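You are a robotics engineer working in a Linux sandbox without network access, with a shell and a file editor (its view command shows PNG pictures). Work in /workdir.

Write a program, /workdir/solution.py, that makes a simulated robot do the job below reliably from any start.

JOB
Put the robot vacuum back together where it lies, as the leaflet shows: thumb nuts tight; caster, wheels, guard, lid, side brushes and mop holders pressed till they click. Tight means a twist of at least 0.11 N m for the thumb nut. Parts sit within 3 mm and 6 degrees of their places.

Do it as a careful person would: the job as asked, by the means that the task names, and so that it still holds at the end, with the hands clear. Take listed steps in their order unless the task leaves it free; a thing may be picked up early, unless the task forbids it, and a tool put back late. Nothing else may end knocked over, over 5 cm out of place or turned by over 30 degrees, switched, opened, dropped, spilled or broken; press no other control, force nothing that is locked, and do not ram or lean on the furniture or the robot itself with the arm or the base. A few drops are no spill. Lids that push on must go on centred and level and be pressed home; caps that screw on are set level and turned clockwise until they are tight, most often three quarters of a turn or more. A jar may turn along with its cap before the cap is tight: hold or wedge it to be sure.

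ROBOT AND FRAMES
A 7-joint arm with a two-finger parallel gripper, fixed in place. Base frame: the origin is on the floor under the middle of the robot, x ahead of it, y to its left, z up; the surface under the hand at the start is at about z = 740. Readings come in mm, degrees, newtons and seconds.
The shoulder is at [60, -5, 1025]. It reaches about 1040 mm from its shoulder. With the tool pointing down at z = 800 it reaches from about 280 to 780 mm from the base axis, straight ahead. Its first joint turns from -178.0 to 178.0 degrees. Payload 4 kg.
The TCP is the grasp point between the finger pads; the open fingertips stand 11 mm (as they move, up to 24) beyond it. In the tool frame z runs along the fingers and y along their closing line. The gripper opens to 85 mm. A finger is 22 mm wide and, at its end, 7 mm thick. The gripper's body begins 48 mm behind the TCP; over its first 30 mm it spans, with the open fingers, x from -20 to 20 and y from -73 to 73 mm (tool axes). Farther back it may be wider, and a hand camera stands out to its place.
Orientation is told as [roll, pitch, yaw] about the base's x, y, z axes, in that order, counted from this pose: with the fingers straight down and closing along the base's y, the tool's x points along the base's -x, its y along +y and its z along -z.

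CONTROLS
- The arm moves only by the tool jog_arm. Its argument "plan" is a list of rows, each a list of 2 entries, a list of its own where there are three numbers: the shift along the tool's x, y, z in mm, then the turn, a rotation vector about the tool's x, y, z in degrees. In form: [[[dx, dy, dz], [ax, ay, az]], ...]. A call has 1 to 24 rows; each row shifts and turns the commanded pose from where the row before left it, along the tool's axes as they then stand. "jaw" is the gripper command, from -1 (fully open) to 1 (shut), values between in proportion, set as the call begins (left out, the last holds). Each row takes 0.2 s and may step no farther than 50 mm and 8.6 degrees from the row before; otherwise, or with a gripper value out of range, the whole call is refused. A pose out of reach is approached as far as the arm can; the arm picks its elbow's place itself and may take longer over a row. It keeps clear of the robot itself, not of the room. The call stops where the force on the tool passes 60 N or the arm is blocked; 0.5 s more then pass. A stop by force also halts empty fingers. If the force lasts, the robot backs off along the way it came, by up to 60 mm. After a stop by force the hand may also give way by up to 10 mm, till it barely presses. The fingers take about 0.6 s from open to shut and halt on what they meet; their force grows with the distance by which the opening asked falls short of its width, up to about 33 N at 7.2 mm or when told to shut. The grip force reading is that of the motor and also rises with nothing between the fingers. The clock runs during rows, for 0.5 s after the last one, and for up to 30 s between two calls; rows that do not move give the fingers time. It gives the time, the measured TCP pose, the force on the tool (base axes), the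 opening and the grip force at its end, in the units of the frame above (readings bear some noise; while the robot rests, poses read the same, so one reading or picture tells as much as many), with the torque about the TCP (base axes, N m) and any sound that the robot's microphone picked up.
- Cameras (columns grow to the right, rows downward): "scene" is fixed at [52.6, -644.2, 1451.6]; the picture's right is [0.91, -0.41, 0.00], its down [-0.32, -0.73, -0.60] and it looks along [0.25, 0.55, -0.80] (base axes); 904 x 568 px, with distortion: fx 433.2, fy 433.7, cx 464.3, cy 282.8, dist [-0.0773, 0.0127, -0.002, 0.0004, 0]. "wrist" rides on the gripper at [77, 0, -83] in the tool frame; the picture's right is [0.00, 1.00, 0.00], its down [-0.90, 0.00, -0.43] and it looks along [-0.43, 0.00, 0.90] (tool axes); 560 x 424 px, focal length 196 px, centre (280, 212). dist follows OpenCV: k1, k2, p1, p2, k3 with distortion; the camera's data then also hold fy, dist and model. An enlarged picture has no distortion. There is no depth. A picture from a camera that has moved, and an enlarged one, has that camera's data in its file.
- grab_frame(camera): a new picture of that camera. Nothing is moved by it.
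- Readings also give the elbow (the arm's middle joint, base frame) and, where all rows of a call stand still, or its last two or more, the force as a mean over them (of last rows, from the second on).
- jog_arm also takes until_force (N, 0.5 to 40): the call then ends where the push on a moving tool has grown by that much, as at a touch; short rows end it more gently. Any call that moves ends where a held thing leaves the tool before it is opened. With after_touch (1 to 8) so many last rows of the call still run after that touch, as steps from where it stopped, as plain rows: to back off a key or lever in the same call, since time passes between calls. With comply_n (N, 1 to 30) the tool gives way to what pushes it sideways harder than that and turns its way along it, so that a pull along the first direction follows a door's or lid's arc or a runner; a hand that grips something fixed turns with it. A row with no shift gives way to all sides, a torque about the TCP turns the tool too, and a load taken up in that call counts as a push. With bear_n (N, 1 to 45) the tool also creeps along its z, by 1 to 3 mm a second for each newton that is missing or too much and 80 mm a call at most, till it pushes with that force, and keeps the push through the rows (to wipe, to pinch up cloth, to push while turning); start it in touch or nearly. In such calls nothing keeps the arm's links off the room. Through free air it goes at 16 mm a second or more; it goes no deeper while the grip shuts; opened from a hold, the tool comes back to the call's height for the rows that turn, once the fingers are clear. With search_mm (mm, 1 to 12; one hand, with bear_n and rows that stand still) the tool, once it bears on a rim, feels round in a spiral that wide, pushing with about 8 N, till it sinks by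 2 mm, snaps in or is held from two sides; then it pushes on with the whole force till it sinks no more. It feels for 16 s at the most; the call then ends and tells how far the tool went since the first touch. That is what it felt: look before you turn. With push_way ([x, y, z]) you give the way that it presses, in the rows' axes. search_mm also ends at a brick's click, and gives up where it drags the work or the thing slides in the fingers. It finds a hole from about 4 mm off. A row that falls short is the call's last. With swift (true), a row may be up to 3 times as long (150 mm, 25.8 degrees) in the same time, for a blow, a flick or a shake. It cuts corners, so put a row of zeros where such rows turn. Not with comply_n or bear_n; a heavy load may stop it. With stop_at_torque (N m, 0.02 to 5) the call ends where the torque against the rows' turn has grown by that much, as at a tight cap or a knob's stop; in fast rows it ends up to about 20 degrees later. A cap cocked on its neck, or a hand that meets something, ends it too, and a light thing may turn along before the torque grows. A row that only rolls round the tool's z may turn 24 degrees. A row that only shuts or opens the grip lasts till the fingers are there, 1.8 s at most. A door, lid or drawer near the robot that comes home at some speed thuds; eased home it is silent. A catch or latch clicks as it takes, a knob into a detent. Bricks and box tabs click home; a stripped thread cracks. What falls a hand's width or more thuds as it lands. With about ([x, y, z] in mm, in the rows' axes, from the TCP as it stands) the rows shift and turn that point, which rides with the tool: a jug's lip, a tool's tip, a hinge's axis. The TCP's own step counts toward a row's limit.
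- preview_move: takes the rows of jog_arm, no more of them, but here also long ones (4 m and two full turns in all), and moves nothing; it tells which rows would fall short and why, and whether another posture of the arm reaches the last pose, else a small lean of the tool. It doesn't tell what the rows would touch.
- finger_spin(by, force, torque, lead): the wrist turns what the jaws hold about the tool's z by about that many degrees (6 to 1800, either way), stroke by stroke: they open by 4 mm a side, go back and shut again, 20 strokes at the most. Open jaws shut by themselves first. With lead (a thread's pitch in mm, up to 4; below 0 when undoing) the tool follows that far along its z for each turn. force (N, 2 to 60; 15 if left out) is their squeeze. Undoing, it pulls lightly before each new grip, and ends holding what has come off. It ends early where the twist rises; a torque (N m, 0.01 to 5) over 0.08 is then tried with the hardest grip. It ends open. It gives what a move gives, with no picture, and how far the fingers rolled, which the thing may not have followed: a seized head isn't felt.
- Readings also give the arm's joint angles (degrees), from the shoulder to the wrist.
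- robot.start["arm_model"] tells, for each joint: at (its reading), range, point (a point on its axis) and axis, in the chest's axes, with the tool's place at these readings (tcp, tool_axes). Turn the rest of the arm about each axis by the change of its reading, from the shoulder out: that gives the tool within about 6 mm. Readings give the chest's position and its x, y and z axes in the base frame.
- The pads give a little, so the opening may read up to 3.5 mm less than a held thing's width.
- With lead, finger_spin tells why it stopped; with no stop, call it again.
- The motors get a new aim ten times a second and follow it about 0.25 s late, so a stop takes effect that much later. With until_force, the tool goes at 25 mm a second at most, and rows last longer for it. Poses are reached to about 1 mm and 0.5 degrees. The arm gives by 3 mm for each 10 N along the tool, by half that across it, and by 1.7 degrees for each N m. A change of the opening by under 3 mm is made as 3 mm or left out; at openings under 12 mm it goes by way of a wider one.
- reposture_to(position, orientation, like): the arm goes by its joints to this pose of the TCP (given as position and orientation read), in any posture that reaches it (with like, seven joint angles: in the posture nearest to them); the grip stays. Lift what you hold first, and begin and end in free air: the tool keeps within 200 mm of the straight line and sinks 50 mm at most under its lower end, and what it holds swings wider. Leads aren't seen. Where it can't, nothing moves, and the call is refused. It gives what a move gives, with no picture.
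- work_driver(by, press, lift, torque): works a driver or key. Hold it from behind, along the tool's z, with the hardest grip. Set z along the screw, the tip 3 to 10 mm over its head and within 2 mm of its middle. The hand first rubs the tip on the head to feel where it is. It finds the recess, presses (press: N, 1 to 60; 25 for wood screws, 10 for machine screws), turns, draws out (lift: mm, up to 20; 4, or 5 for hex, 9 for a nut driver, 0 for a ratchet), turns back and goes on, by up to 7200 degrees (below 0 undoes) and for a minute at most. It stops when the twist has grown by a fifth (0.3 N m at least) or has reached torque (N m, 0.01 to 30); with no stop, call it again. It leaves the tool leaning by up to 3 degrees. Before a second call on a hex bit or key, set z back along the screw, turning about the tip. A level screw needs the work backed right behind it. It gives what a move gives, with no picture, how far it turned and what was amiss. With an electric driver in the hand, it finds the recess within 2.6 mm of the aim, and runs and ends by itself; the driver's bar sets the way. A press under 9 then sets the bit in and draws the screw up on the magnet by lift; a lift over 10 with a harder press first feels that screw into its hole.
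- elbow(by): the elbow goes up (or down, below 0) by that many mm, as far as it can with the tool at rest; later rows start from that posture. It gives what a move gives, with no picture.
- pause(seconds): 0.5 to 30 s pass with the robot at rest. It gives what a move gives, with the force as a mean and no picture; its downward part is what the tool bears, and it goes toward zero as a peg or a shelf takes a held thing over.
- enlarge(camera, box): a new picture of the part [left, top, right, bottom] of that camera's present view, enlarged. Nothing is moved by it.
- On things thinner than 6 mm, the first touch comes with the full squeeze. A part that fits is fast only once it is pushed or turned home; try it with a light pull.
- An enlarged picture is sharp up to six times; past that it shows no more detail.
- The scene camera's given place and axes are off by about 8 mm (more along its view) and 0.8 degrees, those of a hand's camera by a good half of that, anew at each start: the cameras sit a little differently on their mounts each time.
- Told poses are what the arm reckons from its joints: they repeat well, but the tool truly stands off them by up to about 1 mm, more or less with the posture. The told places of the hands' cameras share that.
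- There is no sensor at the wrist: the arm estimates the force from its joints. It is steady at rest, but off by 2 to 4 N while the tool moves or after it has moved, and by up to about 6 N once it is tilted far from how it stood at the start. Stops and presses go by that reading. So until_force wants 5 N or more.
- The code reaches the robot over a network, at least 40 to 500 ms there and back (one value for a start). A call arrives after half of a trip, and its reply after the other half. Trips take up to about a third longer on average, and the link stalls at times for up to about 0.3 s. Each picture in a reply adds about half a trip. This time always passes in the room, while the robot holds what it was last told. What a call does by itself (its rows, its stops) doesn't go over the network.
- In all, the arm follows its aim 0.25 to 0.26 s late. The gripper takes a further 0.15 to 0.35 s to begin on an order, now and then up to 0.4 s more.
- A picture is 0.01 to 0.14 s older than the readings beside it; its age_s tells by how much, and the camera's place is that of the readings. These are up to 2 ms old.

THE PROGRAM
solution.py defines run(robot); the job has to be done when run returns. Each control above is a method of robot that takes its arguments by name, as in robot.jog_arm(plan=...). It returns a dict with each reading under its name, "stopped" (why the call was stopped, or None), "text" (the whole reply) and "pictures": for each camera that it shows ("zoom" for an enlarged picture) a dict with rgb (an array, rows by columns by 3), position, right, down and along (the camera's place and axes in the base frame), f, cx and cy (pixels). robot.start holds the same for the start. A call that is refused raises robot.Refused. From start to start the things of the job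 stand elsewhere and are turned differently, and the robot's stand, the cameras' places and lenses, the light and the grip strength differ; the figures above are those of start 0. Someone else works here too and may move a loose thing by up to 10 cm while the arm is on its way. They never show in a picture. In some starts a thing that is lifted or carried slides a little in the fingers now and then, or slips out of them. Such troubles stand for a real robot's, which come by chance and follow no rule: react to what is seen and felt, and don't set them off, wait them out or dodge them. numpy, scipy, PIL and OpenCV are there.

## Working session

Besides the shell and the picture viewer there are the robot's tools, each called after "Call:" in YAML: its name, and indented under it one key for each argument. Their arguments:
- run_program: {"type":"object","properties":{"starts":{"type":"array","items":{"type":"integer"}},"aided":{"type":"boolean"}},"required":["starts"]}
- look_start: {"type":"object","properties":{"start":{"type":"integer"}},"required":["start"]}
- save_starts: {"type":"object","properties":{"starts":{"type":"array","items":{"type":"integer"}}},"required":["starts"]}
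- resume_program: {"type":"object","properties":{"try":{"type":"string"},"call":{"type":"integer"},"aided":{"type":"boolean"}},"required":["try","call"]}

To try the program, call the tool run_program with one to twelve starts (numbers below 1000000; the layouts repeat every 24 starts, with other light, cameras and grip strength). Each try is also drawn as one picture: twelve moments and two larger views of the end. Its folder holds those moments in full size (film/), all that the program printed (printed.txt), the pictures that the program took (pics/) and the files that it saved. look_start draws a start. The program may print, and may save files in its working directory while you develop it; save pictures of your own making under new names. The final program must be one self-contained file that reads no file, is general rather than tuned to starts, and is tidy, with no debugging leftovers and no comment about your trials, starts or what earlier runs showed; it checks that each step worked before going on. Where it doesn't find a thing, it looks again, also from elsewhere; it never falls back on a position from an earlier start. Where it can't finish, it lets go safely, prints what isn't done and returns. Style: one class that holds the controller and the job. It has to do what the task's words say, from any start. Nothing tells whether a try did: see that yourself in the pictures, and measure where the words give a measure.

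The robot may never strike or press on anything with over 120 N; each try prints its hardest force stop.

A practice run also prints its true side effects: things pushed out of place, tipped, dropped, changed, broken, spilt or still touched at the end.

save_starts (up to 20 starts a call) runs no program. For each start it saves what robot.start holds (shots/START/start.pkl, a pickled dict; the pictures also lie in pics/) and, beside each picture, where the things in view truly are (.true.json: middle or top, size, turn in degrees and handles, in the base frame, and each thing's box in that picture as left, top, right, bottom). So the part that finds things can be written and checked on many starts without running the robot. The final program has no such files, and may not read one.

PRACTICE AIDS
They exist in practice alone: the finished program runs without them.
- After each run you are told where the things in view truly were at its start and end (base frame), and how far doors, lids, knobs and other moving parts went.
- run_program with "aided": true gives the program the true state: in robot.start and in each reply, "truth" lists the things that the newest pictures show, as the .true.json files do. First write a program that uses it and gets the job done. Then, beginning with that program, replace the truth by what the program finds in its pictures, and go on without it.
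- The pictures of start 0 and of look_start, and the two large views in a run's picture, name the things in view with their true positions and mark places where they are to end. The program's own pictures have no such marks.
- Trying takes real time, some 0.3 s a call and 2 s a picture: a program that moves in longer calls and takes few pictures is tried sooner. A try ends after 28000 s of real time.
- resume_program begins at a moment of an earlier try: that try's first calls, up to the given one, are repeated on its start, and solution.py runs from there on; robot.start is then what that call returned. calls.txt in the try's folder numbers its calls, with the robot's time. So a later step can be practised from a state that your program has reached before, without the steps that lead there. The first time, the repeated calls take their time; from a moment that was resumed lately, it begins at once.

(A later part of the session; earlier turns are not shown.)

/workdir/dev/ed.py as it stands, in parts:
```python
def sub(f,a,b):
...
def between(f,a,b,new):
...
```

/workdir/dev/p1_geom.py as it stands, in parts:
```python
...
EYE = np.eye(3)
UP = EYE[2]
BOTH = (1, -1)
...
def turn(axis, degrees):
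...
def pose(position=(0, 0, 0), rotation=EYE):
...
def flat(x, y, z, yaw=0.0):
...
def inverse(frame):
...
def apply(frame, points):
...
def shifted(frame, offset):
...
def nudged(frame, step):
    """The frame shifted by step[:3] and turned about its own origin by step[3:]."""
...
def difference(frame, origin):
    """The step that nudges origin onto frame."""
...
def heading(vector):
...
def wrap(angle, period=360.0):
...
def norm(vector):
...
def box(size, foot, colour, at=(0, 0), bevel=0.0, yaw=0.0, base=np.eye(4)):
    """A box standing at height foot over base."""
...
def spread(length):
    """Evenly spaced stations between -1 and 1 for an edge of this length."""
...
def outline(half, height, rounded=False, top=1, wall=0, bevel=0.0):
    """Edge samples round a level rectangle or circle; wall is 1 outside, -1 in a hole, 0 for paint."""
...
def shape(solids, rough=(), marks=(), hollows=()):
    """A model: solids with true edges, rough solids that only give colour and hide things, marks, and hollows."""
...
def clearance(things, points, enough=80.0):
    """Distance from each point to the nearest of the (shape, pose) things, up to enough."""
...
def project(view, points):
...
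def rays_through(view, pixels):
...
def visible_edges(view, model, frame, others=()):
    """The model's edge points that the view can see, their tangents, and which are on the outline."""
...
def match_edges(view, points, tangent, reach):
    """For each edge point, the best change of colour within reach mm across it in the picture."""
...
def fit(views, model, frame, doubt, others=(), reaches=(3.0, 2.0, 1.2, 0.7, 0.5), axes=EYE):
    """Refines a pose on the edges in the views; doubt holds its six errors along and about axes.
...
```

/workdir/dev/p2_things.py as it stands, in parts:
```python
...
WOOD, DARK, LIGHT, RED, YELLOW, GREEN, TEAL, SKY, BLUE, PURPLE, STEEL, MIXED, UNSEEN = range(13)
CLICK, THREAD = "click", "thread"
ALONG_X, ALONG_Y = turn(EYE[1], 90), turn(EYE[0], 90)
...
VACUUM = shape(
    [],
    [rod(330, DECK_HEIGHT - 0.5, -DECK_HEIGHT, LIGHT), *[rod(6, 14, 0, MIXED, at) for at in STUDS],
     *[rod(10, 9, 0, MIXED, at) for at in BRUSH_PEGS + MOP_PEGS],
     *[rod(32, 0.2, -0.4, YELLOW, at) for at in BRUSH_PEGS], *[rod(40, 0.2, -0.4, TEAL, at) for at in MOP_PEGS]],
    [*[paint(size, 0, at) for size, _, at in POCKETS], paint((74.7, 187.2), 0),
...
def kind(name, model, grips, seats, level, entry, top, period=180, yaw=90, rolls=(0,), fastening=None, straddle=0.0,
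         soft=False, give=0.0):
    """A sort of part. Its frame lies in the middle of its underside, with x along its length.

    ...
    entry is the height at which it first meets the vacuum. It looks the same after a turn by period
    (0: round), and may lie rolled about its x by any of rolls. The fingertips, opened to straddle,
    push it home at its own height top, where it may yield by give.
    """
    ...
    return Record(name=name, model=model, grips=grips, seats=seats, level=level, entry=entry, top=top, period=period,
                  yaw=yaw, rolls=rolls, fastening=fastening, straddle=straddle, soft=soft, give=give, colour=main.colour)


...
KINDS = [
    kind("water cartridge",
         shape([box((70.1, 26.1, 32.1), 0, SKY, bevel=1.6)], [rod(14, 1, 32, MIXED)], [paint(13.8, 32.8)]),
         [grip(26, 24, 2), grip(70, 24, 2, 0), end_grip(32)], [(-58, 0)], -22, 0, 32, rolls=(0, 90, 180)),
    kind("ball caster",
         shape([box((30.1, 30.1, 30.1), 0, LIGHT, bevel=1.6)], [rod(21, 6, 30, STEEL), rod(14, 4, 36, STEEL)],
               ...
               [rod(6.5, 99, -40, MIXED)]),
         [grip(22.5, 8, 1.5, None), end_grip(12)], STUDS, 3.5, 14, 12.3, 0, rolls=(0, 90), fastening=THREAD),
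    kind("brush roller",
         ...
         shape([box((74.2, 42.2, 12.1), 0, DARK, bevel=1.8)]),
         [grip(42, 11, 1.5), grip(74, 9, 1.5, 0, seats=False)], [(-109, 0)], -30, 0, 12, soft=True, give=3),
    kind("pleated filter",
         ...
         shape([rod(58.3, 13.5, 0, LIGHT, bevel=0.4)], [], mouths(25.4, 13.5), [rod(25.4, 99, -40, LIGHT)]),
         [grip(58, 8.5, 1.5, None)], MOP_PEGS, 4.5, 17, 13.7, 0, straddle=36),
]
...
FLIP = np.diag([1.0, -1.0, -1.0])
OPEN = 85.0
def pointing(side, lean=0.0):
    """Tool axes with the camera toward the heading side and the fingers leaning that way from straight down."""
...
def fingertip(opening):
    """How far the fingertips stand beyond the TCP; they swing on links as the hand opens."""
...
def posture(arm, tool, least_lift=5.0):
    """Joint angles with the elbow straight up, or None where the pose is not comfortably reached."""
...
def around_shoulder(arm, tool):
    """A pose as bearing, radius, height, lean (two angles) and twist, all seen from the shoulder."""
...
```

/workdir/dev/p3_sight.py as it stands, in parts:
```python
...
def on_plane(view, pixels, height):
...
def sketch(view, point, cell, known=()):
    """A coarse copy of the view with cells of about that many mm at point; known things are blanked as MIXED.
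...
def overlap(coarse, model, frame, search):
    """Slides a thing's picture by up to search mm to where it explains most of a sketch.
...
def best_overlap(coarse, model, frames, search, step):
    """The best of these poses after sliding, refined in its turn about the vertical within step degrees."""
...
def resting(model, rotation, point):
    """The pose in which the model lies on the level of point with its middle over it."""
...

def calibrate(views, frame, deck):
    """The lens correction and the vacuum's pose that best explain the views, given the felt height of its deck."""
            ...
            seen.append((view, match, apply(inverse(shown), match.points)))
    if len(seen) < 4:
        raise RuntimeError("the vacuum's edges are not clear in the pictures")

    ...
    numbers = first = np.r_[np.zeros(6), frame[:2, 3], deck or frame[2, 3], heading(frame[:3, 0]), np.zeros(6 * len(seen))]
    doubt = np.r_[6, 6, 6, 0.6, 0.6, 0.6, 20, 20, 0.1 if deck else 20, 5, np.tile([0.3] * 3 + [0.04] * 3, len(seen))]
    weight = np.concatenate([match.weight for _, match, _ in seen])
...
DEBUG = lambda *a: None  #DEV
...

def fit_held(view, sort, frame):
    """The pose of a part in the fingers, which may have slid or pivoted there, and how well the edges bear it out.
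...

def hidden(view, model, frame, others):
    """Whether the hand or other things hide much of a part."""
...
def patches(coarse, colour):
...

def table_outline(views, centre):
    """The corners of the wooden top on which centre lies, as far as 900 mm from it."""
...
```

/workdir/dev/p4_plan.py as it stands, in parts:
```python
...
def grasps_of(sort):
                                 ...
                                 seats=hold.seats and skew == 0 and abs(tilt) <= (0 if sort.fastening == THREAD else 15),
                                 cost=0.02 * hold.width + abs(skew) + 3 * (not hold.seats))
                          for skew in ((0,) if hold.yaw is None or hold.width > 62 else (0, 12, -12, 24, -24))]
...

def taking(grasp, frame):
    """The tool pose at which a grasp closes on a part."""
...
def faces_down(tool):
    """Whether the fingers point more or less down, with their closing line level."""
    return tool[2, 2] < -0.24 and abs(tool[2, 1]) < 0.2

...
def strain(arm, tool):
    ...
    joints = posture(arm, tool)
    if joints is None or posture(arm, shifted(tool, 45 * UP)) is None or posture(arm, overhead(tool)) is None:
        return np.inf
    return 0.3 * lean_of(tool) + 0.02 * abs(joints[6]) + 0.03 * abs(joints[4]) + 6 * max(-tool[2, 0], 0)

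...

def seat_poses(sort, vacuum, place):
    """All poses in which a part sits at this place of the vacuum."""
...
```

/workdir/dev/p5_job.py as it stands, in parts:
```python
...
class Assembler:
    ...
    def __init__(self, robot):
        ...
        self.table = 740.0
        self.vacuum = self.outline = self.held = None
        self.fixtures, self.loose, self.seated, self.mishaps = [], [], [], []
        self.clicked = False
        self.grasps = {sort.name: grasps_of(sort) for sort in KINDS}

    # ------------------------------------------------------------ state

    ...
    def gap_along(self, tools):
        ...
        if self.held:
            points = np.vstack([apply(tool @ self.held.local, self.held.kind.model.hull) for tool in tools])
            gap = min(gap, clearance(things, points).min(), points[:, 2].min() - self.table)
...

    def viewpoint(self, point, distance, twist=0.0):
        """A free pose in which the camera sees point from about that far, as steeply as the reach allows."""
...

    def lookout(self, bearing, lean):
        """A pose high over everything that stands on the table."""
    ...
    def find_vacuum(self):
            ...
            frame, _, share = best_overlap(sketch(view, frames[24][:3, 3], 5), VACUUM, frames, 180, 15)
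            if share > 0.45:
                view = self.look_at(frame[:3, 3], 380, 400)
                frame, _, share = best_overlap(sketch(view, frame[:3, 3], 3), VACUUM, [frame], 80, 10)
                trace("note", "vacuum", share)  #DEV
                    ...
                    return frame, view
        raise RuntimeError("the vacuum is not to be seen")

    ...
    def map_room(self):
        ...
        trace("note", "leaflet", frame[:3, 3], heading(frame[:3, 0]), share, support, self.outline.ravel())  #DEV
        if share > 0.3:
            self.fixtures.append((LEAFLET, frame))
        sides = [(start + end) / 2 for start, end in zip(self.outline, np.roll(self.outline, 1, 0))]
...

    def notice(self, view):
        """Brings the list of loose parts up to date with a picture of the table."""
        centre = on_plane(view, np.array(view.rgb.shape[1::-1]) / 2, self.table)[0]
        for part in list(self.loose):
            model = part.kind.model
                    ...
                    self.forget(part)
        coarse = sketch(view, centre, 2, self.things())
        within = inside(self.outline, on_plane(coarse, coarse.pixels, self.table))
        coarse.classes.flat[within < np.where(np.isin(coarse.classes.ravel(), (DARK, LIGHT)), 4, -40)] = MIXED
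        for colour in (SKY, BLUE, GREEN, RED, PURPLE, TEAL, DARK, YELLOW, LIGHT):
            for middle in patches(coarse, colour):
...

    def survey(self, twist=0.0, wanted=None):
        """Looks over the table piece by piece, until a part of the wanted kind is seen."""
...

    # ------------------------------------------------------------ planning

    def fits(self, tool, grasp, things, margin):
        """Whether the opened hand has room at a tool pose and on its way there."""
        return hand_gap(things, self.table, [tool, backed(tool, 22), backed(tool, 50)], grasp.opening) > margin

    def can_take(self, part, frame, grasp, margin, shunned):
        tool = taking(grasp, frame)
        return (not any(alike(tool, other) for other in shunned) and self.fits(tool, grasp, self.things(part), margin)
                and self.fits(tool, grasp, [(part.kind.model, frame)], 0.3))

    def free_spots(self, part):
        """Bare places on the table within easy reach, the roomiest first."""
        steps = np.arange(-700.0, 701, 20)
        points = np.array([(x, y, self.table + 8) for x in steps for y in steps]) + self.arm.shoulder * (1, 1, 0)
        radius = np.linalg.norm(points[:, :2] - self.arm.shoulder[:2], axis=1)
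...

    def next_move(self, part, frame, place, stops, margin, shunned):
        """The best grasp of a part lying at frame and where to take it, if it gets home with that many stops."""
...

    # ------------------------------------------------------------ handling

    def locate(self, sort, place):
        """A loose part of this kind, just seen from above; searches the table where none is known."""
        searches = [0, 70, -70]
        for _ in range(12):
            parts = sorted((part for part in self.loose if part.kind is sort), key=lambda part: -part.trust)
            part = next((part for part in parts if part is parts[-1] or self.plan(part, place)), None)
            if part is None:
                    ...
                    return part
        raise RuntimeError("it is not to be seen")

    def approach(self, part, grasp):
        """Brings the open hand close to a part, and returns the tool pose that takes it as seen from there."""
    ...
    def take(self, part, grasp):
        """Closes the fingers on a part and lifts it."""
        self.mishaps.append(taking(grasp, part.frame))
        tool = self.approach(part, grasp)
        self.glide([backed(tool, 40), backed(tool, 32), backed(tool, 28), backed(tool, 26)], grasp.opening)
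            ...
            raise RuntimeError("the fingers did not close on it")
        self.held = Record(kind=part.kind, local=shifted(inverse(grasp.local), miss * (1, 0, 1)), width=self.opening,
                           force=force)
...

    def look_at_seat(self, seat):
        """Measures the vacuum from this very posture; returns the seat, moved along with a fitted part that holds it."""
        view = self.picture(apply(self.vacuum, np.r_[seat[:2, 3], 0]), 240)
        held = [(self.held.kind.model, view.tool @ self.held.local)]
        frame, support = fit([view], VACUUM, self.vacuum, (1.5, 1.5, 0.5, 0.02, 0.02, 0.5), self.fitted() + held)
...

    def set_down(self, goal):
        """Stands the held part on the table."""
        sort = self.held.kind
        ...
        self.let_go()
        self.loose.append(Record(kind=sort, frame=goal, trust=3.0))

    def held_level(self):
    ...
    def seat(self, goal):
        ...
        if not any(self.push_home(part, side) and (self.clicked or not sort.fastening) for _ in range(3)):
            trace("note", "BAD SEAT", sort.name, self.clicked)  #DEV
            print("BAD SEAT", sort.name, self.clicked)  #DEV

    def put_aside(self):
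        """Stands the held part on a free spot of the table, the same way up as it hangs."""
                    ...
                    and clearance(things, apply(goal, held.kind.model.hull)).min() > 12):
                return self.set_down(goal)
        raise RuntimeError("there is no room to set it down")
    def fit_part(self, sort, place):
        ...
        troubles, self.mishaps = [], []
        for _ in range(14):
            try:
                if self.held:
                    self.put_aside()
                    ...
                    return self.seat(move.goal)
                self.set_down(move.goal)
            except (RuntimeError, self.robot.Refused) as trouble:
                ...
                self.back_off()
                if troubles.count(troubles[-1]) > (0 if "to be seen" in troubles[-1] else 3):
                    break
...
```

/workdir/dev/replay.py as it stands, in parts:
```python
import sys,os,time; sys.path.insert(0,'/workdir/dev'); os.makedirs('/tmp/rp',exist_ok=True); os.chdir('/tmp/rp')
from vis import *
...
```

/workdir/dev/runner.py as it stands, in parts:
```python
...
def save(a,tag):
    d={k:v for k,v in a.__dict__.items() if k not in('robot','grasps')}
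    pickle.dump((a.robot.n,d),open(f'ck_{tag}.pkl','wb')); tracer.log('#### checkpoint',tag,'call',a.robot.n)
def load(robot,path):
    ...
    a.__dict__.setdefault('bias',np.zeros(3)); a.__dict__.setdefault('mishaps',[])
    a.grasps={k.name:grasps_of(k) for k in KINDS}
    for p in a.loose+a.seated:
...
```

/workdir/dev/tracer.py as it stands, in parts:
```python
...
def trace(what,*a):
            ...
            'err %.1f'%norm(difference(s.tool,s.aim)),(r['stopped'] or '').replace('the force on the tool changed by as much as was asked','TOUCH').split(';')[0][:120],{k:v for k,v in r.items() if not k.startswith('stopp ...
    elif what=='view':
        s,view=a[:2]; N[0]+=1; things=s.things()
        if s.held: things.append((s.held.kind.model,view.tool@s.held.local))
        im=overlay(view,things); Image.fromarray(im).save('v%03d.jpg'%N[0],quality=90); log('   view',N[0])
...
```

View /tmp/m.png

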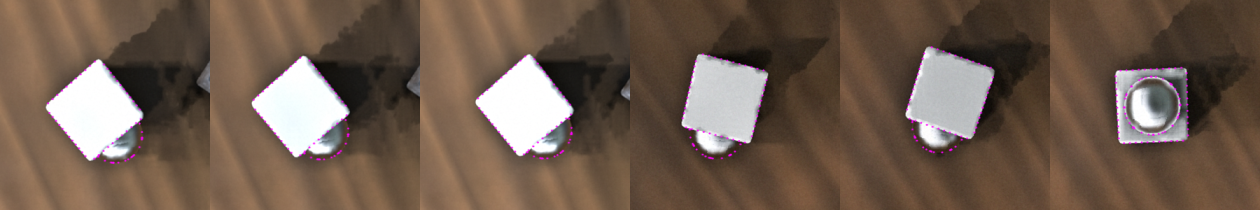

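```bash
cd /workdir; cat > /tmp/e.py <<'EOF'
import sys; sys.path.insert(0,'/workdir/dev')
from ed import *
f='/workdir/dev/p3_sight.py'
between(f,'def calibrate(','    if len(seen) < 4','''def fit_vacuum(view, frames, search, others=()):
    """The vacuum's pose as one view shows it, begun from each of these guesses, and how well the edges bear it out."""
    coarse = sketch(view, frames[0][:3, 3], 2)
    fits = [fit([view], VACUUM, best_overlap(coarse, VACUUM, [frame], search, 3)[0], (8, 8, 8, 0.7, 0.7, 2), others,
                (5, 4, 3, 2, 1.2, 0.7, 0.5)) for frame in frames]
    return max(fits, key=lambda result: result[1])


def calibrate(views, frame, deck):
    """The lens correction and the vacuum's pose that best explain the views, given the felt height of its deck."""
    seen = []
    for view in views:
        shown, support = fit_vacuum(view, [shifted(frame, rise * UP) for rise in (0, 10, -10)], 25)
        if support > 0.6:
            match = match_edges(view, *visible_edges(view, VACUUM, shown, view.hand)[:2], 0.6)
            seen.append((view, match, apply(inverse(shown), match.points)))
''')
sub(f,'np.r_[6, 6, 6, 0.6, 0.6, 0.6, 20','np.r_[6, 6, 10, 0.6, 0.6, 0.6, 20')
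between(f,'def fit_held','def hidden','''def fit_held(view, held):
    """The pose of a part in the fingers, where it may have slid or pivoted, and how well the edges bear it out.

    A small part shows too little perspective to tell a pivot or a sideways shift from a slide downward.
    """
    frame, axes = view.tool @ held.local, view.tool[:3, :3]
    twist = 1.0 if held.kind.period or abs(frame[2, 2]) < 0.5 else 0.3
    firm, loose, pivots = (1.2, 0.8, 0.4, 0.4, 0.7, twist), (1.5, 0.8, 2, 0.8, 4, twist), (0, 7, -7, 18, -18)
    if held.model.radius < 16:
        firm, loose, pivots = (0.3, 0.8, 1.5, 0.3, 0.3, twist), (0.3, 0.8, 2, 0.3, 0.3, twist), (0,)
    best = fit([view], held.model, frame, firm, (), (2.5, 1.5, 0.8, 0.5), axes)
    bar = best[1] + 0.08
    pad = apply(view.tool, (0, 0, 15))
    for slide, pivot in product((0, 3, 6, 10), pivots) if bar < 1 else ():
        guess = pose(pad - slide * UP, turn(axes[:, 1], pivot)) @ pose(-pad) @ frame
        trial = fit([view], held.model, guess, loose, (), (3.0, 1.8, 1.0, 0.5), axes)
        merit = trial[1] - 0.002 * abs(pivot)
        if merit > bar:
            best, bar = trial, merit
    return best


''')
sub(f,'def table_outline','''def unchanged(view, earlier, height):
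    """The mask of what a view shows just as an earlier one did, which was taken from much the same place."""
    pixels = np.indices(view.classes.shape)[::-1].reshape(2, -1).T + 0.5
    grid = project(earlier, on_plane(view, pixels, height)).reshape(*view.classes.shape, 2) - 0.5
    before = cv2.remap(earlier.smooth, np.float32(grid), None, cv2.INTER_LINEAR, borderMode=cv2.BORDER_REPLICATE)
    ratio = np.log((view.smooth + 20) / (before + 20))
    differs = np.abs(cv2.blur(ratio - np.median(ratio, (0, 1)), (3, 3))).max(2) > 0.1
    return cv2.morphologyEx(np.uint8(differs), cv2.MORPH_OPEN, np.ones((5, 5), np.uint8)) == 0


def meeting(views, pixels):
    """The point nearest to the rays through one pixel of each view."""
    rays = [rays_through(view, np.reshape(pixel, (1, 2))) for view, pixel in zip(views, pixels)]
    across = [EYE - ray.T @ ray for ray in rays]
    return np.linalg.solve(sum(across), sum(matrix @ view.frame[:3, 3] for matrix, view in zip(across, views)))


def rough_poses(sketches, sort, point):
    """The poses, in any rotation, in which a part near point best explains sketches from several sides."""
    model = sort.model

    def slid(rotation, middle, search):
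        results = [overlap(coarse, model, pose(middle - rotation @ model.middle, rotation), search) for coarse in sketches]
        pixels = [project(coarse, apply(result[0], model.middle)) for coarse, result in zip(sketches, results)]
        return Record(rotation=rotation, middle=meeting(sketches, pixels), area=sum(result[1] for result in results),
                      share=np.mean([result[2] for result in results]))

    rotations = [turn(UP, yaw) @ turn(EYE[1], tilt) @ turn(UP, spin) for tilt in np.arange(9) * 22.5
                 for yaw in np.linspace(0, 360, max(1, round(16 * np.sin(np.radians(tilt)))), endpoint=False)
                 for spin in np.arange(0, sort.period or 1, 15 if tilt % 180 == 0 else 30)]
    trials = sorted((slid(rotation, point, 0.5 * model.radius + 12) for rotation in rotations), key=lambda trial: -trial.area)
    firsts = {tuple(np.round(1.3 * trial.rotation[:, 2])): trial for trial in trials[:len(trials) // 2][::-1]}
    for best in trials[:8] + [trial for trial in firsts.values() if trial.area < trials[7].area]:
        for step in (12, 12, 6, 6, 3):
            turns = [EYE, *[turn(axis, side * step) for axis in EYE for side in BOTH]]
            best = max((slid(change @ best.rotation, best.middle, 8) for change in turns), key=lambda trial: trial.area)
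        yield pose(best.middle - best.rotation @ model.middle, best.rotation), best.share


def recognise_anyhow(views, sketches, sort, point, others, table):
    """The part of that kind which lies near point in whatever pose, or None."""
    model, best = sort.model, None
    for frame, share in rough_poses(sketches, sort, point):
        if share > 0.2:
            frame, support = fit(views, model, frame, (5, 5, 5, 8, 8, 8), others, (6, 4, 3, 2, 1.2, 0.8, 0.5))
            points = apply(frame, model.hull)
            sunk = max(table - points[:, 2].min(), -clearance(others, points).min(), 2) - 2
            share = np.mean([overlap(coarse, model, frame, 0)[2] for coarse in sketches])
            merit = support + 0.5 * share - 0.03 * sunk
            DEBUG(sort, frame, sunk, share, support)  #DEV
            if merit > 0.75 and (best is None or merit > best.merit):
                best = Record(kind=sort, frame=frame, merit=merit, trust=share + support)
    if best and sort.two_sided and best.frame[2, 2] < 0:
        best.frame = best.frame @ pose(2 * model.middle, FLIP)
    return best


def table_outline''')
f='/workdir/dev/p2_things.py'
sub(f,'''         soft=False, give=0.0):''','''         soft=False, give=0.0, two_sided=False):''')
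sub(f,'''fastening=fastening, straddle=straddle, soft=soft, give=give, colour=main.colour)''','''fastening=fastening, straddle=straddle, soft=soft, give=give,
                  two_sided=two_sided, colour=main.colour)''')
sub(f,'''(0: round), and may lie rolled about its x by any of rolls. The fingertips, opened to straddle,
    push it home at its own height top, where it may yield by give.''','''(0: round), and upside down if it is two_sided; it mostly lies rolled about its x by one of rolls.
    The fingertips, opened to straddle, push it home at its own height top, where it may yield by give.''')
sub(f,'soft=True, give=3)','soft=True, give=3,\n         two_sided=True)')
sub(f,'0, straddle=36)','0, straddle=36, two_sided=True)')
sub(f,'rolls=(0, 90), fastening=THREAD)','rolls=(0, 90), fastening=THREAD,\n         two_sided=True)')
f='/workdir/dev/p4_plan.py'
sub(f,'''                                 cost=0.02 * hold.width + abs(skew) + 3 * (not hold.seats))''','''                                 cost=0.02 * hold.width + abs(skew) + 3 * (not hold.seats), releases=None)''')
sub(f,'def taking(','''def faces_of(solid):
    """The pairs of faces that the pads can pinch: a frame with y across them, and the half sizes in that frame."""
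    if solid.round:
        radius, _, half = solid.half
        faces = [(turn(UP, yaw), (2, radius, half)) for yaw in range(0, 180, 30)]
        faces.append((ALONG_Y, (0.8 * radius, half, 0.8 * radius)))
    else:
        faces = [(np.roll(EYE, k, 1), np.roll(solid.half, k)) for k in range(3)]
    return [(solid.frame @ pose(rotation=axes), half) for axes, half in faces if 5 < half[1] < 39 and min(half) > 1.4]


def spare_grasps(sort):
    """Tool poses, in a part's frame, that pinch it anywhere and from any side."""
    found = []
    for solid in sort.model.solids:
        for (frame, half), angle in product(faces_of(solid), range(0, 360, 15)):
            frame, width = frame @ pose(rotation=turn(EYE[1], angle)), 2 * half[1]
            face = np.array(list(product(spread(2 * half[0]), [0], spread(2 * half[2])))) * half @ turn(EYE[1], angle)
            centre, wide = apply(inverse(frame), sort.model.centre), face[:, 0].max()
            for offset in wide * np.array((0, 0.35, -0.35, 0.75, -0.75) if wide > 25 else (0, 0.7, -0.7) if wide > 12 else [0]):
                covered = face[np.abs(face[:, 0] - offset) < 9.5]
                for depth, side in product((3, 7, 12, 20), (0, 180)):
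                    tip = covered[:, 2].min() + depth
                    lever = norm((covered[covered[:, 2] < tip].mean(0) - centre) * (1, 0, 1))
                    found.append(Record(local=frame @ flat(offset, 0, tip - fingertip(width), side), width=width, skew=0,
                                        tilt=angle, #DEV
                                        opening=min(OPEN, width + SLACK), seats=False, releases=None,
                                        cost=4 + 0.02 * width + 0.3 * lever + 40 / depth))
    return found


def tipping(model, rotation):
    """By how many degrees about y a part tips once it is let go on a level surface; None if that is unsure."""
    x, _, z = ((model.hull - model.centre) @ rotation.T).T
    angles = np.radians(np.arange(-90, 91))
    heights = np.r_[np.inf, (np.outer(np.sin(angles), x) - np.outer(np.cos(angles), z)).max(1), np.inf]
    ends = set()
    for index in (83, 99):
        while (step := heights[index - 1:index + 2].argmin() - 1):
            index += step
        ends.add(index - 91)
    return ends.pop() if len(ends) == 1 else None


def releases(sort, grasp):
    """The ways to set a part down from a grasp: its rotation as it is let go, by how much it tips, and the effort."""
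    if grasp.releases is None:
        grasp.releases = []
        for lean in range(-75, 76, 15):
            hang = pointing(0, lean) @ grasp.local[:3, :3].T
            tool, fall = resting(sort.model, hang, np.zeros(3)) @ grasp.local, tipping(sort.model, hang)
            if fall is not None and tips_clear(tool, grasp, 0) and hand_gap([], 0, [tool], grasp.opening) > 4:
                grasp.releases.append(Record(hang=hang, rest=turn(EYE[1], fall) @ hang, fall=abs(fall),
                                             effort=0.3 * abs(lean) + 0.4 * abs(fall)))
    return grasp.releases


def taking(''')
sub(f,'''    """Whether the fingers point more or less down, with their closing line level."""
    return tool[2, 2] < -0.24 and abs(tool[2, 1]) < 0.2''','''    """Whether the fingers point more or less down, with their closing line more level than upright."""
    return tool[2, 2] < -0.24 and abs(tool[2, 1]) < 0.72''')
sub(f,'''posture(arm, shifted(tool, 45 * UP)) is None or posture(arm, overhead(tool)) is None:''','''any(posture(arm, above, 1) is None for above in (shifted(tool, 45 * UP), overhead(tool))):''')
sub(f,'''+ 6 * max(-tool[2, 0], 0)''','''+ 6 * max(-tool[2, 0], 0) + 9 * abs(tool[2, 1])''')
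sub(f,'def seat_poses','''def tips_clear(tool, grasp, floor):
    """Whether the fingertips stay over a level floor while they close."""
    tips = [(x, side * (opening / 2 + 7), fingertip(opening))
            for opening in (grasp.width, grasp.opening) for x in (-11, 11) for side in BOTH]
    return apply(tool, tips)[:, 2].min() > floor + 0.3


def as_held(sort, grasp, opening):
    """A part's model in the fingers: a soft block is as narrow as their opening."""
    if not sort.soft:
        return sort.model
    block = sort.model.solids[0]
    size = np.where(np.abs(grasp.local[:3, 1]) > 0.9, opening, 2 * block.half)
    return shape([box(size, block.half[2] - size[2] / 2, block.colour, bevel=block.bevel)])


def seat_poses''')

f='/workdir/dev/p5_job.py'
sub(f,'''        self.vacuum = self.outline = self.held = None
        self.fixtures, self.loose, self.seated, self.mishaps = [], [], [], []
''','''        self.vacuum = self.outline = self.held = self.astray = None
        self.fixtures, self.loose, self.seated, self.mishaps, self.deck_views = [], [], [], [], []
''')
sub(f,'''        self.grasps = {sort.name: grasps_of(sort) for sort in KINDS}
''','''        self.grasps = {sort.name: grasps_of(sort) for sort in KINDS}
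        self.spares = {}
''')
sub(f,'''            self.held = None
            raise RuntimeError("it slipped''','''            self.held, self.astray = None, self.tool[:3, 3]
            raise RuntimeError("it slipped''')
sub(f,'apply(tool @ self.held.local, self.held.kind.model.hull)','apply(tool @ self.held.local, self.held.model.hull)')
between(f,'    def viewpoint','    def lookout','''    def viewpoint(self, point, distance, twist=0.0, side=0.0):
        """A free pose in which the camera sees point from about that far, and from side degrees to the right of it.

        It looks as steeply as the reach allows.
        """
        bearing = heading(point - self.arm.shoulder)
        radial, tangent, _ = turn(UP, bearing).T
        choices = product(range(-40, 65, 5), (0, 60, 120, 240, 400), (1, 0.5, 0) if side else (1,))
        for slant, farther, share in sorted(choices, key=lambda choice: abs(choice[0]) + choice[1] / 4 - 50 * choice[2]):
            lean = turn(radial, side * share) @ turn(tangent, -slant)
            axes = lean @ pointing(bearing + twist, 10.5)
            tool = pose(point + (distance + farther) * lean[:, 2] - axes @ self.mount[:3, 3], axes)
            if (posture(self.arm, tool, 14) is not None and tool[2, 3] > self.table + 120
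                    and around_shoulder(self.arm, tool)[1] > 260 and abs(wrap(heading(tool[:3, 3]) - bearing)) < 90
                    and hand_gap(self.things(), self.table, [tool], OPEN) > 25):
                return tool
        raise RuntimeError("there is no place to look from")

    def look_at(self, point, distance, size, twist=0.0, side=0.0):
        self.travel(self.viewpoint(point, distance, twist, side), OPEN)
        return self.picture(point, size)

''')
between(f,'''                frame, _, share = best_overlap(sketch(view, frame[:3, 3], 3)''','''        raise RuntimeError("the vacuum is not to be seen")''','''                frame, support = fit_vacuum(view, [nudged(frame, (0, 0, rise, 0, 0, yaw))
                                                   for rise in (0, 14, -14) for yaw in (0, 6, -6)], 80)
                trace("note", "vacuum", share, support)  #DEV
                if support > 0.6:
                    return flat(*frame[:3, 3], heading(frame[:3, 0])), view
''')
sub(f,'            if share > 0.45:\n','            if share > 0.3:\n')
between(f,'''        coarse = sketch(view, centre, 2, self.things())''','''        for colour in (SKY''','''        coarse = self.table_sketch(view)
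''')
sub(f,'''        centre = on_plane(view, np.array(view.rgb.shape[1::-1]) / 2, self.table)[0]
        for part in list''','''        for part in list''')
sub(f,'    def notice(','''    def table_sketch(self, view, cell=2.0):
        """A sketch of what lies on the table and is not known yet."""
        centre = on_plane(view, np.array(view.rgb.shape[1::-1]) / 2, self.table)[0]
        coarse = sketch(view, centre, cell, self.things())
        within = inside(self.outline, on_plane(coarse, coarse.pixels, self.table))
        coarse.classes.flat[within < np.where(np.isin(coarse.classes.ravel(), (DARK, LIGHT)), 4, -40)] = MIXED
        return coarse

    def notice(''')
between(f,'    def survey','    # ------------------------------------------------------------ planning','''    def tiles(self):
        """Points of the table from whose pictures all of it is seen."""
        corner, sides = self.outline[0], sorted(self.outline[[1, 3]] - self.outline[0], key=norm)
        columns, rows = [int(np.ceil(norm(side) / 280)) for side in sides]
        points = [corner + sides[0] * (column + 0.5) / columns + sides[1] * (row + 0.5) / rows
                  for row in range(rows) for column in range(columns)[::-1 if row % 2 else 1]]
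        return [np.r_[point, self.table] for point in points if norm(point - self.arm.shoulder[:2]) < 1120]

    def survey(self, twist=0.0, wanted=None):
        """Looks over the table piece by piece, until a part of the wanted kind is seen."""
        for point in self.tiles():
            self.notice(self.look_at(point, 420, 470, twist))
            if any(part.kind is wanted for part in self.loose):
                return

    def watch_deck(self):
        """Looks at the vacuum from two sides; the pictures will show what falls on it. Finds it anew if it has moved."""
        self.deck_views = []
        for side in (-16, 16):
            view = self.look_at(self.vacuum[:3, 3], 320, 400, 0, side)
            self.deck_views.append(view)
        support = fit([view], VACUUM, self.vacuum, (1.5, 1.5, 0.5, 0.02, 0.02, 0.5), self.fitted())[1]
        trace("note", "deck", support)  #DEV
        if support < 0.5:
            frame, better = fit_vacuum(view, [self.vacuum @ flat(0, 0, 0, yaw) for yaw in range(-30, 31, 5)], 130)
            if better > support:
                self.vacuum = flat(*frame[:2, 3], self.vacuum[2, 3], heading(frame[:3, 0]))

    def close_views(self, sort, point):
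        size = 2 * sort.model.radius + 90
        return [self.look_at(point, 240, size, twist, side) for twist, side in ((0, -26), (0, 0), (0, 26))]

    def search_deck(self, sort):
        """The part of this kind that has come to lie on or against the vacuum since watch_deck, or None."""
        cell, sketches, middles = max(sort.model.radius / 20, 1.4), [], []
        for earlier in self.deck_views:
            self.travel(earlier.tool, OPEN)
            view = self.picture(self.vacuum[:3, 3], 400)
            view.classes[unchanged(view, earlier, self.vacuum[2, 3])] = WOOD
            trace("classes", self, view)  #DEV
            coarse = sketch(view, self.vacuum[:3, 3], cell, [(part.kind.model, part.frame) for part in self.loose])
            sketches.append(coarse)
            middles.append(patches(coarse, sort.colour)[:3])
        for pixels in product(*middles):
            point = meeting(sketches, pixels)
            miss = max(norm(project(coarse, point) - pixel) * coarse.cell for coarse, pixel in zip(sketches, pixels))
            x, y, z = apply(inverse(self.vacuum), point)
            trace("note", "on deck?", x, y, z, miss)  #DEV
            if miss < 0.3 * sort.model.radius + 4 and np.hypot(x, y) < 175 and -60 < z < 70:
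                part = recognise_anyhow(self.close_views(sort, point), sketches, sort, point, self.things(), self.table)
                if part:
                    return part
        return None

    def search_table(self, sort, site):
        """A part of this kind that lies on the table in whatever pose, looked for from site outward, or None."""
        tried = []
        for centre in [np.r_[site[:2], self.table], *sorted(self.tiles(), key=lambda point: norm(point - site))]:
            coarse = self.table_sketch(self.look_at(centre, 400, 450))
            for pixel in patches(coarse, sort.colour):
                point = on_plane(coarse, pixel, self.table + 15)[0]
                if all(norm(point - other) > 25 for other in tried):
                    tried.append(point)
                    trace("note", "on table?", point)  #DEV
                    views = self.close_views(sort, point)
                    sketches = [self.table_sketch(view, max(sort.model.radius / 20, 1.0)) for view in views[::2]]
                    part = recognise_anyhow(views, sketches, sort, point, self.things(), self.table)
                    if part:
                        return part
        return None

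    def search(self, sort, site):
        """Looks for a part that may lie anywhere and anyhow, and was last known near site."""
        self.loose = [part for part in self.loose
                      if part.kind is not sort or norm((part.frame[:3, 3] - site)[:2]) > 40]
        part = self.search_deck(sort) or self.search_table(sort, site)
        if part:
            self.loose.append(part)
            trace("note", "found", sort.name, part.frame[:3, 3], part.frame[2, :3], part.merit)  #DEV
            trace("view", self, self.picture(part.frame[:3, 3], 2 * sort.model.radius + 90))  #DEV
        return part

''')
between(f,'    def fits(','    def free_spots','''    def fits(self, tool, grasp, things, margin):
        """Whether the hand has room to open and close at a tool pose, and on its way there."""
        return (tips_clear(tool, grasp, self.table)
                and hand_gap(things, self.table, [tool, backed(tool, 22), backed(tool, 50)], grasp.opening) > margin
                and hand_gap(things, self.table, [tool], grasp.width) > min(margin, 1) - 3)

    def can_take(self, part, frame, grasp, rules):
        tool = taking(grasp, frame)
        return (not any(alike(tool, other) for other in rules.shunned)
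                and self.fits(tool, grasp, self.things(part), rules.margin)
                and self.fits(frame @ grasp.local, grasp, [(part.kind.model, frame)], 0.3))

''')
between(f,'    def next_move','    # ------------------------------------------------------------ handling','''    def picks(self, frame, grasps):
        """The grasps within reach of a part that lies at frame, each with its cost."""
        picks = [(grasp.cost + strain(self.arm, taking(grasp, frame)), grasp) for grasp in grasps
                 if faces_down(frame @ grasp.local) and tips_clear(frame @ grasp.local, grasp, self.table)]
        return [pick for pick in picks if pick[0] < np.inf]

    def last_move(self, part, frame, place, rules):
        """The best grasp of a part that lies at frame by which it goes straight into its seat, or None."""
        sort, things = part.kind, self.things(part)
        picks = sorted(self.picks(frame, [grasp for grasp in rules.grasps if grasp.seats]), key=lambda pick: pick[0])
        picks = islice((pick for pick in picks if self.can_take(part, frame, pick[1], rules)), 10)
        options = [(cost + strain(self.arm, goal @ grasp.local), grasp, goal)
                   for cost, grasp in picks for goal in seat_poses(sort, self.vacuum, place)]
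        for cost, grasp, goal in sorted(options, key=lambda option: option[0]):
            if cost < np.inf and self.fits(shifted(goal, (sort.entry - sort.level) * UP) @ grasp.local, grasp, things, 1.0):
                return Record(grasp=grasp, goal=goal, final=True)
        return None

    def next_move(self, part, frame, place, stops, rules):
        """The best grasp of a part that lies at frame, and where to take it so that it gets home with that many stops.

        With three stops nothing is planned ahead: the part is just set down as nearly upright as can be.
        """
        if stops == 0:
            return self.last_move(part, frame, place, rules)
        sort, things, spots, able = part.kind, self.things(part), self.free_spots(part), {}
        ways = [(cost + way.effort - (60 * way.rest[2, 2] if stops == 3 else 0), grasp, way)
                for cost, grasp in self.picks(frame, rules.grasps) for way in releases(sort, grasp)
                if way.fall <= rules.fall and (stops > 1 or way.rest[2, 2] > 0.99)
                and (not grasp.skew or way.hang[2] @ frame[2, :3] > 0.99)]
        options = []
        for cost, grasp, way in sorted(ways, key=lambda way: way[0]):
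            if id(grasp) not in able:
                able[id(grasp)] = self.can_take(part, frame, grasp, rules)
            for (rank, spot), yaw in product(enumerate(spots), range(0, 360, 20)) if able[id(grasp)] else ():
                goal, rest = (resting(sort.model, turn(UP, yaw) @ axes, spot) for axes in (way.hang, way.rest))
                options.append((cost - way.effort + way.fall + strain(self.arm, goal @ grasp.local) + rank, grasp, goal, rest))
            if len(options) > 1000:
                break
        dead_ends = []
        for cost, grasp, goal, rest in sorted(options, key=lambda option: option[0]):
            if cost == np.inf or len(dead_ends) > 24:
                break
            if (not any(np.allclose(rest, other, atol=0.1) for other in dead_ends)
                    and self.fits(goal @ grasp.local, grasp, things, rules.margin + 3)
                    and clearance(things, np.vstack([apply(lie, sort.model.hull) for lie in (goal, rest)])).min() > 12):
                if stops == 3 or self.next_move(part, rest, place, stops - 1, rules):
                    return Record(grasp=grasp, goal=goal, rest=rest, final=False)
                dead_ends.append(rest)
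        return None

    def plan(self, part, place, thorough=True):
        """The next move of a part toward its place, or None.

        The usual grips come before spare ones, and a grasp that has failed is used only when there is no other.
        """
        name = part.kind.name
        for shunned, spare in product([self.mishaps, []][not self.mishaps:], (False, True)[:1 + thorough]):
            if spare and name not in self.spares:
                self.spares[name] = spare_grasps(part.kind)
            grasps = self.grasps[name] + (self.spares[name] if spare else [])
            for margin, stops in product((4.0, 1.0), range(3 + spare)):
                rules = Record(grasps=grasps, shunned=shunned, margin=margin, fall=70 if spare else 2)
                move = self.next_move(part, part.frame, place, stops, rules)
                if move:
                    return move
        return None

''')
sub(f,'''        """A loose part of this kind, just seen from above; searches the table where none is known."""
        searches = [0, 70, -70]
''','''        """A loose part of this kind, just seen; searches where one has gone astray or none is known."""
        site, self.astray, searches = self.astray, None, [0, 70, -70]
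        part = site is not None and self.search(sort, site)
        if part:
            return part
''')
sub(f,'self.plan(part, place)), None)','self.plan(part, place, False)), None)')
sub(f,'''        raise RuntimeError("it is not to be seen")

    def approach''','''        part = site is None and self.search(sort, self.vacuum[:3, 3])
        if not part:
            raise RuntimeError("it is not to be seen")
        return part

    def approach''')
sub(f,'''        self.mishaps.append(taking(grasp, part.frame))
''','''        self.astray = part.frame[:3, 3]
        self.mishaps.append(taking(grasp, part.frame))
''')
between(f,'        self.held = Record(kind=part.kind, local','    def look_at_seat','''        on_vacuum = norm(part.frame[:2, 3] - self.vacuum[:2, 3]) < 170
        if on_vacuum and self.touch(shifted(self.aim, 12 * UP), 14):
            self.set_fingers(grasp.opening)
            raise RuntimeError("it is stuck")
        self.held = Record(kind=part.kind, model=as_held(part.kind, grasp, self.opening), width=self.opening, force=force,
                           local=shifted(inverse(grasp.local), miss * (1, 0, 1)))
        self.astray = None
        self.forget(part)
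        self.mishaps.pop()
        self.glide([shifted(self.aim, height * UP) for height in (5, 15, 45)])
        self.look_at_hold()

    def look_at_hold(self):
        """Measures how the part sits in the fingers."""
        held = self.held
        view = self.picture(apply(self.tool @ held.local, held.model.middle), 2 * held.model.radius + 30)
        frame, support = fit_held(view, held)
        local = inverse(view.tool) @ frame
        trace("note", "hold", difference(local, held.local), support)  #DEV
        held.local = local
        trace("view", self, view)  #DEV

''')
sub(f,'held = [(self.held.kind.model, view.tool','held = [(self.held.model, view.tool')
sub(f,'''    def set_down(self, goal):
        """Stands the held part on the table."""''','''    def set_down(self, goal, rest):
        """Stands the held part on the table at goal, from where it comes to rest."""''')
sub(f,'''        self.loose.append(Record(kind=sort, frame=goal, trust=3.0))
''','''        self.loose.append(Record(kind=sort, frame=rest, trust=3.0))
        if abs(rest[2, 2]) > 0.1 and goal[2, 2] < 0.99 or not np.allclose(goal, rest, atol=0.1):
            self.astray = rest[:3, 3]
''')
sub(f,'return self.set_down(goal)','return self.set_down(goal, goal)')
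sub(f,'self.set_down(move.goal)','self.set_down(move.goal, move.rest)')
between(f,'''            trace("note", "BAD SEAT"''','    def put_aside','''            self.astray = (self.vacuum @ self.seated.pop().seat)[:3, 3]
            raise RuntimeError("it does not go home")

''')
sub(f,'''        for _ in range(14):
            try:
''','''        self.watch_deck()
        for _ in range(30):
            try:
''')
sub(f,'''(0 if "to be seen" in troubles[-1] else 3)''','''(0 if "to be seen" in troubles[-1] else 9 if "slip" in troubles[-1] else 3)''')
f='/workdir/dev/tracer.py'
sub(f,"    elif what=='view':","""    elif what=='classes':
        s,view=a[:2]; N[0]+=1; im=view.rgb.copy(); im[view.classes==WOOD]//=4; Image.fromarray(im).save('v%03d.jpg'%N[0],quality=90); log('   view',N[0])
    elif what=='view':""")
sub(f,"s.held.kind.model","s.held.model")
f='/workdir/dev/runner.py'
sub(f,"('robot','grasps')","('robot','grasps','spares')")
sub(f,"    a.grasps=","    a.spares={}; a.__dict__.setdefault('astray',None); a.__dict__.setdefault('deck_views',[])\n    a.grasps=")
sub(f,"    pickle.dump((a.robot.n,d)","    d['deck_views']=[]\n    pickle.dump((a.robot.n,d)")
EOF
python3 /tmp/e.py; cat dev/plantest.py
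```

```text
from replay import *
import time
def sim(run,verbose=True):
    a=world(run); out=[]
    for k,place in STEPS:
        parts=sorted((p for p in a.loose if p.kind is k),key=lambda p:-p.trust); t=time.time()
        if not parts: out.append(k.name[-6:]+':NONE'); continue
        part=next(p for p in parts if p is parts[-1] or a.plan(p,place)); seq=[]
        for n in range(5):
            m=a.plan(part,place)
            if not m: seq.append('FAIL'); break
            tool=taking(m.grasp,part.frame); gap=hand_gap(a.things(part),-1e3,[tool],m.grasp.opening)
            seq.append('%d/%d/w%d%s'%(lean_of(tool),lean_of(m.goal@m.grasp.local),m.grasp.width,('s%d'%m.grasp.skew if m.grasp.skew else '')+('g%.0f'%gap if gap<5 else '')))
            if m.final: break
            part.frame=m.goal
        a.forget(part); a.seated.append(Record(kind=k,seat=inverse(a.vacuum)@seat_poses(k,a.vacuum,place)[0]))
        if len(seq)>1 or not seq[0].startswith('0/0') or 'g' in seq[0]: out.append(k.name[-6:]+':'+','.join(seq)+('(%.0fs)'%(time.time()-t) if time.time()-t>5 else ''))
    print(run,' '.join(out),flush=True)
if __name__=='__main__':
    for r in sys.argv[1:]: sim(r)
```

```bash
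cd /workdir/dev; sed -i 's/a.plan(p,place)); seq/a.plan(p,place,False)); seq/; s/part.frame=m.goal/part.frame=m.rest/' plantest.py; (python3 plantest.py 017_start26 017_start27 017_start29 017_start34 017_start35 017_start36 014_start6 014_start21 > /tmp/a.txt 2>&1 & python3 plantest.py 017_start37 017_start38 017_start39 017_start40 014_start1 014_start17 014_start4 014_start7 > /tmp/b.txt 2>&1; wait); cat /tmp/a.txt /tmp/b.txt | cut -c1-600
```

```text
017_start26 caster:30/59/w30,0/0/w30  brush:15/14/w26  wheel:15/14/w62,14/75/w60,0/0/w20  wheel:15/75/w60,0/0/w20 holder:14/14/w24
017_start27  brush:14/14/w26  wheel:59/29/w60,0/0/w20  wheel:15/75/w60,0/0/w20
017_start29 tridge:29/30/w26,0/0/w70 caster:30/59/w30,0/0/w30  brush:15/14/w26  brush:30/29/w26,0/0/w26  wheel:15/75/w60,0/0/w20  wheel:15/75/w60,0/0/w20 op pad:15/14/w58
017_start34 tridge:30/29/w26,0/0/w70 mb nut:14/14/w22,0/0/w22  brush:14/14/w26  brush:30/29/w26,0/0/w26  wheel:60/29/w60,0/0/w20  wheel:0/0/w60,14/75/w60,0/0/w20 op pad:15/14/w58
017_start35 tridge:15/14/w26 caster:0/0/w30,30/59/w30,0/0/w30 mb nut:14/14/w22,0/0/w22  brush:14/14/w26  wheel:15/75/w60,0/0/w20  wheel:60/29/w60,0/0/w20
017_start36 caster:0/0/w30,30/59/w30,0/0/w30  brush:15/14/w26  wheel:0/0/w62,59/29/w60,0/0/w20  wheel:15/75/w60,0/0/w20 op pad:15/14/w58
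014_start6 y pack:15/14/w38  brush:30/29/w26,0/0/w26  wheel:15/75/w60,0/0/w20  wheel:0/0/w62,59/29/w60,0/0/w20 op pad:14/14/w58 op pad:15/14/w58
014_start21 caster:0/0/w30,30/59/w30,0/0/w30 mb nut:14/14/w22,0/0/w22 mb nut:15/14/w22,0/0/w22  brush:29/29/w26,0/0/w26  wheel:15/75/w60,0/0/w20  wheel:60/29/w60,0/0/w20 holder:15/14/w24
017_start37 caster:30/59/w30,0/0/w30  brush:44/45/w26,0/0/w26  brush:14/14/w26  wheel:14/14/w62,59/29/w60,0/0/w20  wheel:15/14/w62,59/29/w60,0/0/w20 op pad:30/29/w58,0/0/w58 op pad:15/14/w58
017_start38 tridge:15/14/w26 caster:30/59/w30,0/0/w30 filter:30/29/w74,0/0/w42  brush:14/14/w26  wheel:15/75/w60,0/0/w20
017_start39 caster:0/0/w30,30/59/w30,0/0/w30 mb nut:0/0/w22g4 mb nut:30/29/w22,0/0/w22  brush:29/29/w26,0/0/w26  wheel:0/0/w60,14/75/w60,0/0/w20  wheel:0/0/w62,14/75/w60,0/0/w20 op pad:15/14/w58 op pad:15/14/w58
017_start40 caster:29/59/w30,0/0/w30  cover:14/14/w12  brush:14/14/w26  wheel:14/14/w62,59/29/w60,0/0/w20  wheel:30/30/w62,15/75/w60,0/0/w20
014_start1 caster:0/0/w30,30/59/w30,0/0/w30 y pack:15/14/w38 mb nut:30/29/w22,0/0/w22  brush:30/29/w26,0/0/w26  brush:15/14/w26  wheel:30/30/w62,15/75/w60,0/0/w20  wheel:15/14/w62,14/75/w60,0/0/w20 op pad:30/29/w58,0/0/w58
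014_start17  cover:15/14/w40 filter:15/14/w74,0/0/w42  brush:44/45/w26,0/0/w26  wheel:15/75/w60,0/0/w20  wheel:15/75/w60,0/0/w20 op pad:60/59/w58,0/0/w58
014_start4 caster:0/0/w41,30/59/w30,0/0/w30 y pack:44/45/w38,0/0/w38  cover:45/45/w40s-12,0/0/w12 mb nut:30/29/w22,0/0/w22 mb nut:15/14/w22,0/0/w22  brush:14/14/w26  wheel:14/75/w60,0/0/w20  wheel:44/45/w62,14/75/w60,0/0/w20
014_start7 tridge:15/14/w26 caster:0/0/w30,30/59/w30,0/0/w30 y pack:0/0/w76,0/0/w38 mb nut:30/29/w22,0/0/w22 mb nut:14/14/w22,0/0/w22 ssette:15/14/w11,0/0/w56 filter:15/14/w42  wheel:45/45/w62,14/75/w60,0/0/w20  wheel:0/0/w60,14/75/w60,0/0/w20
```

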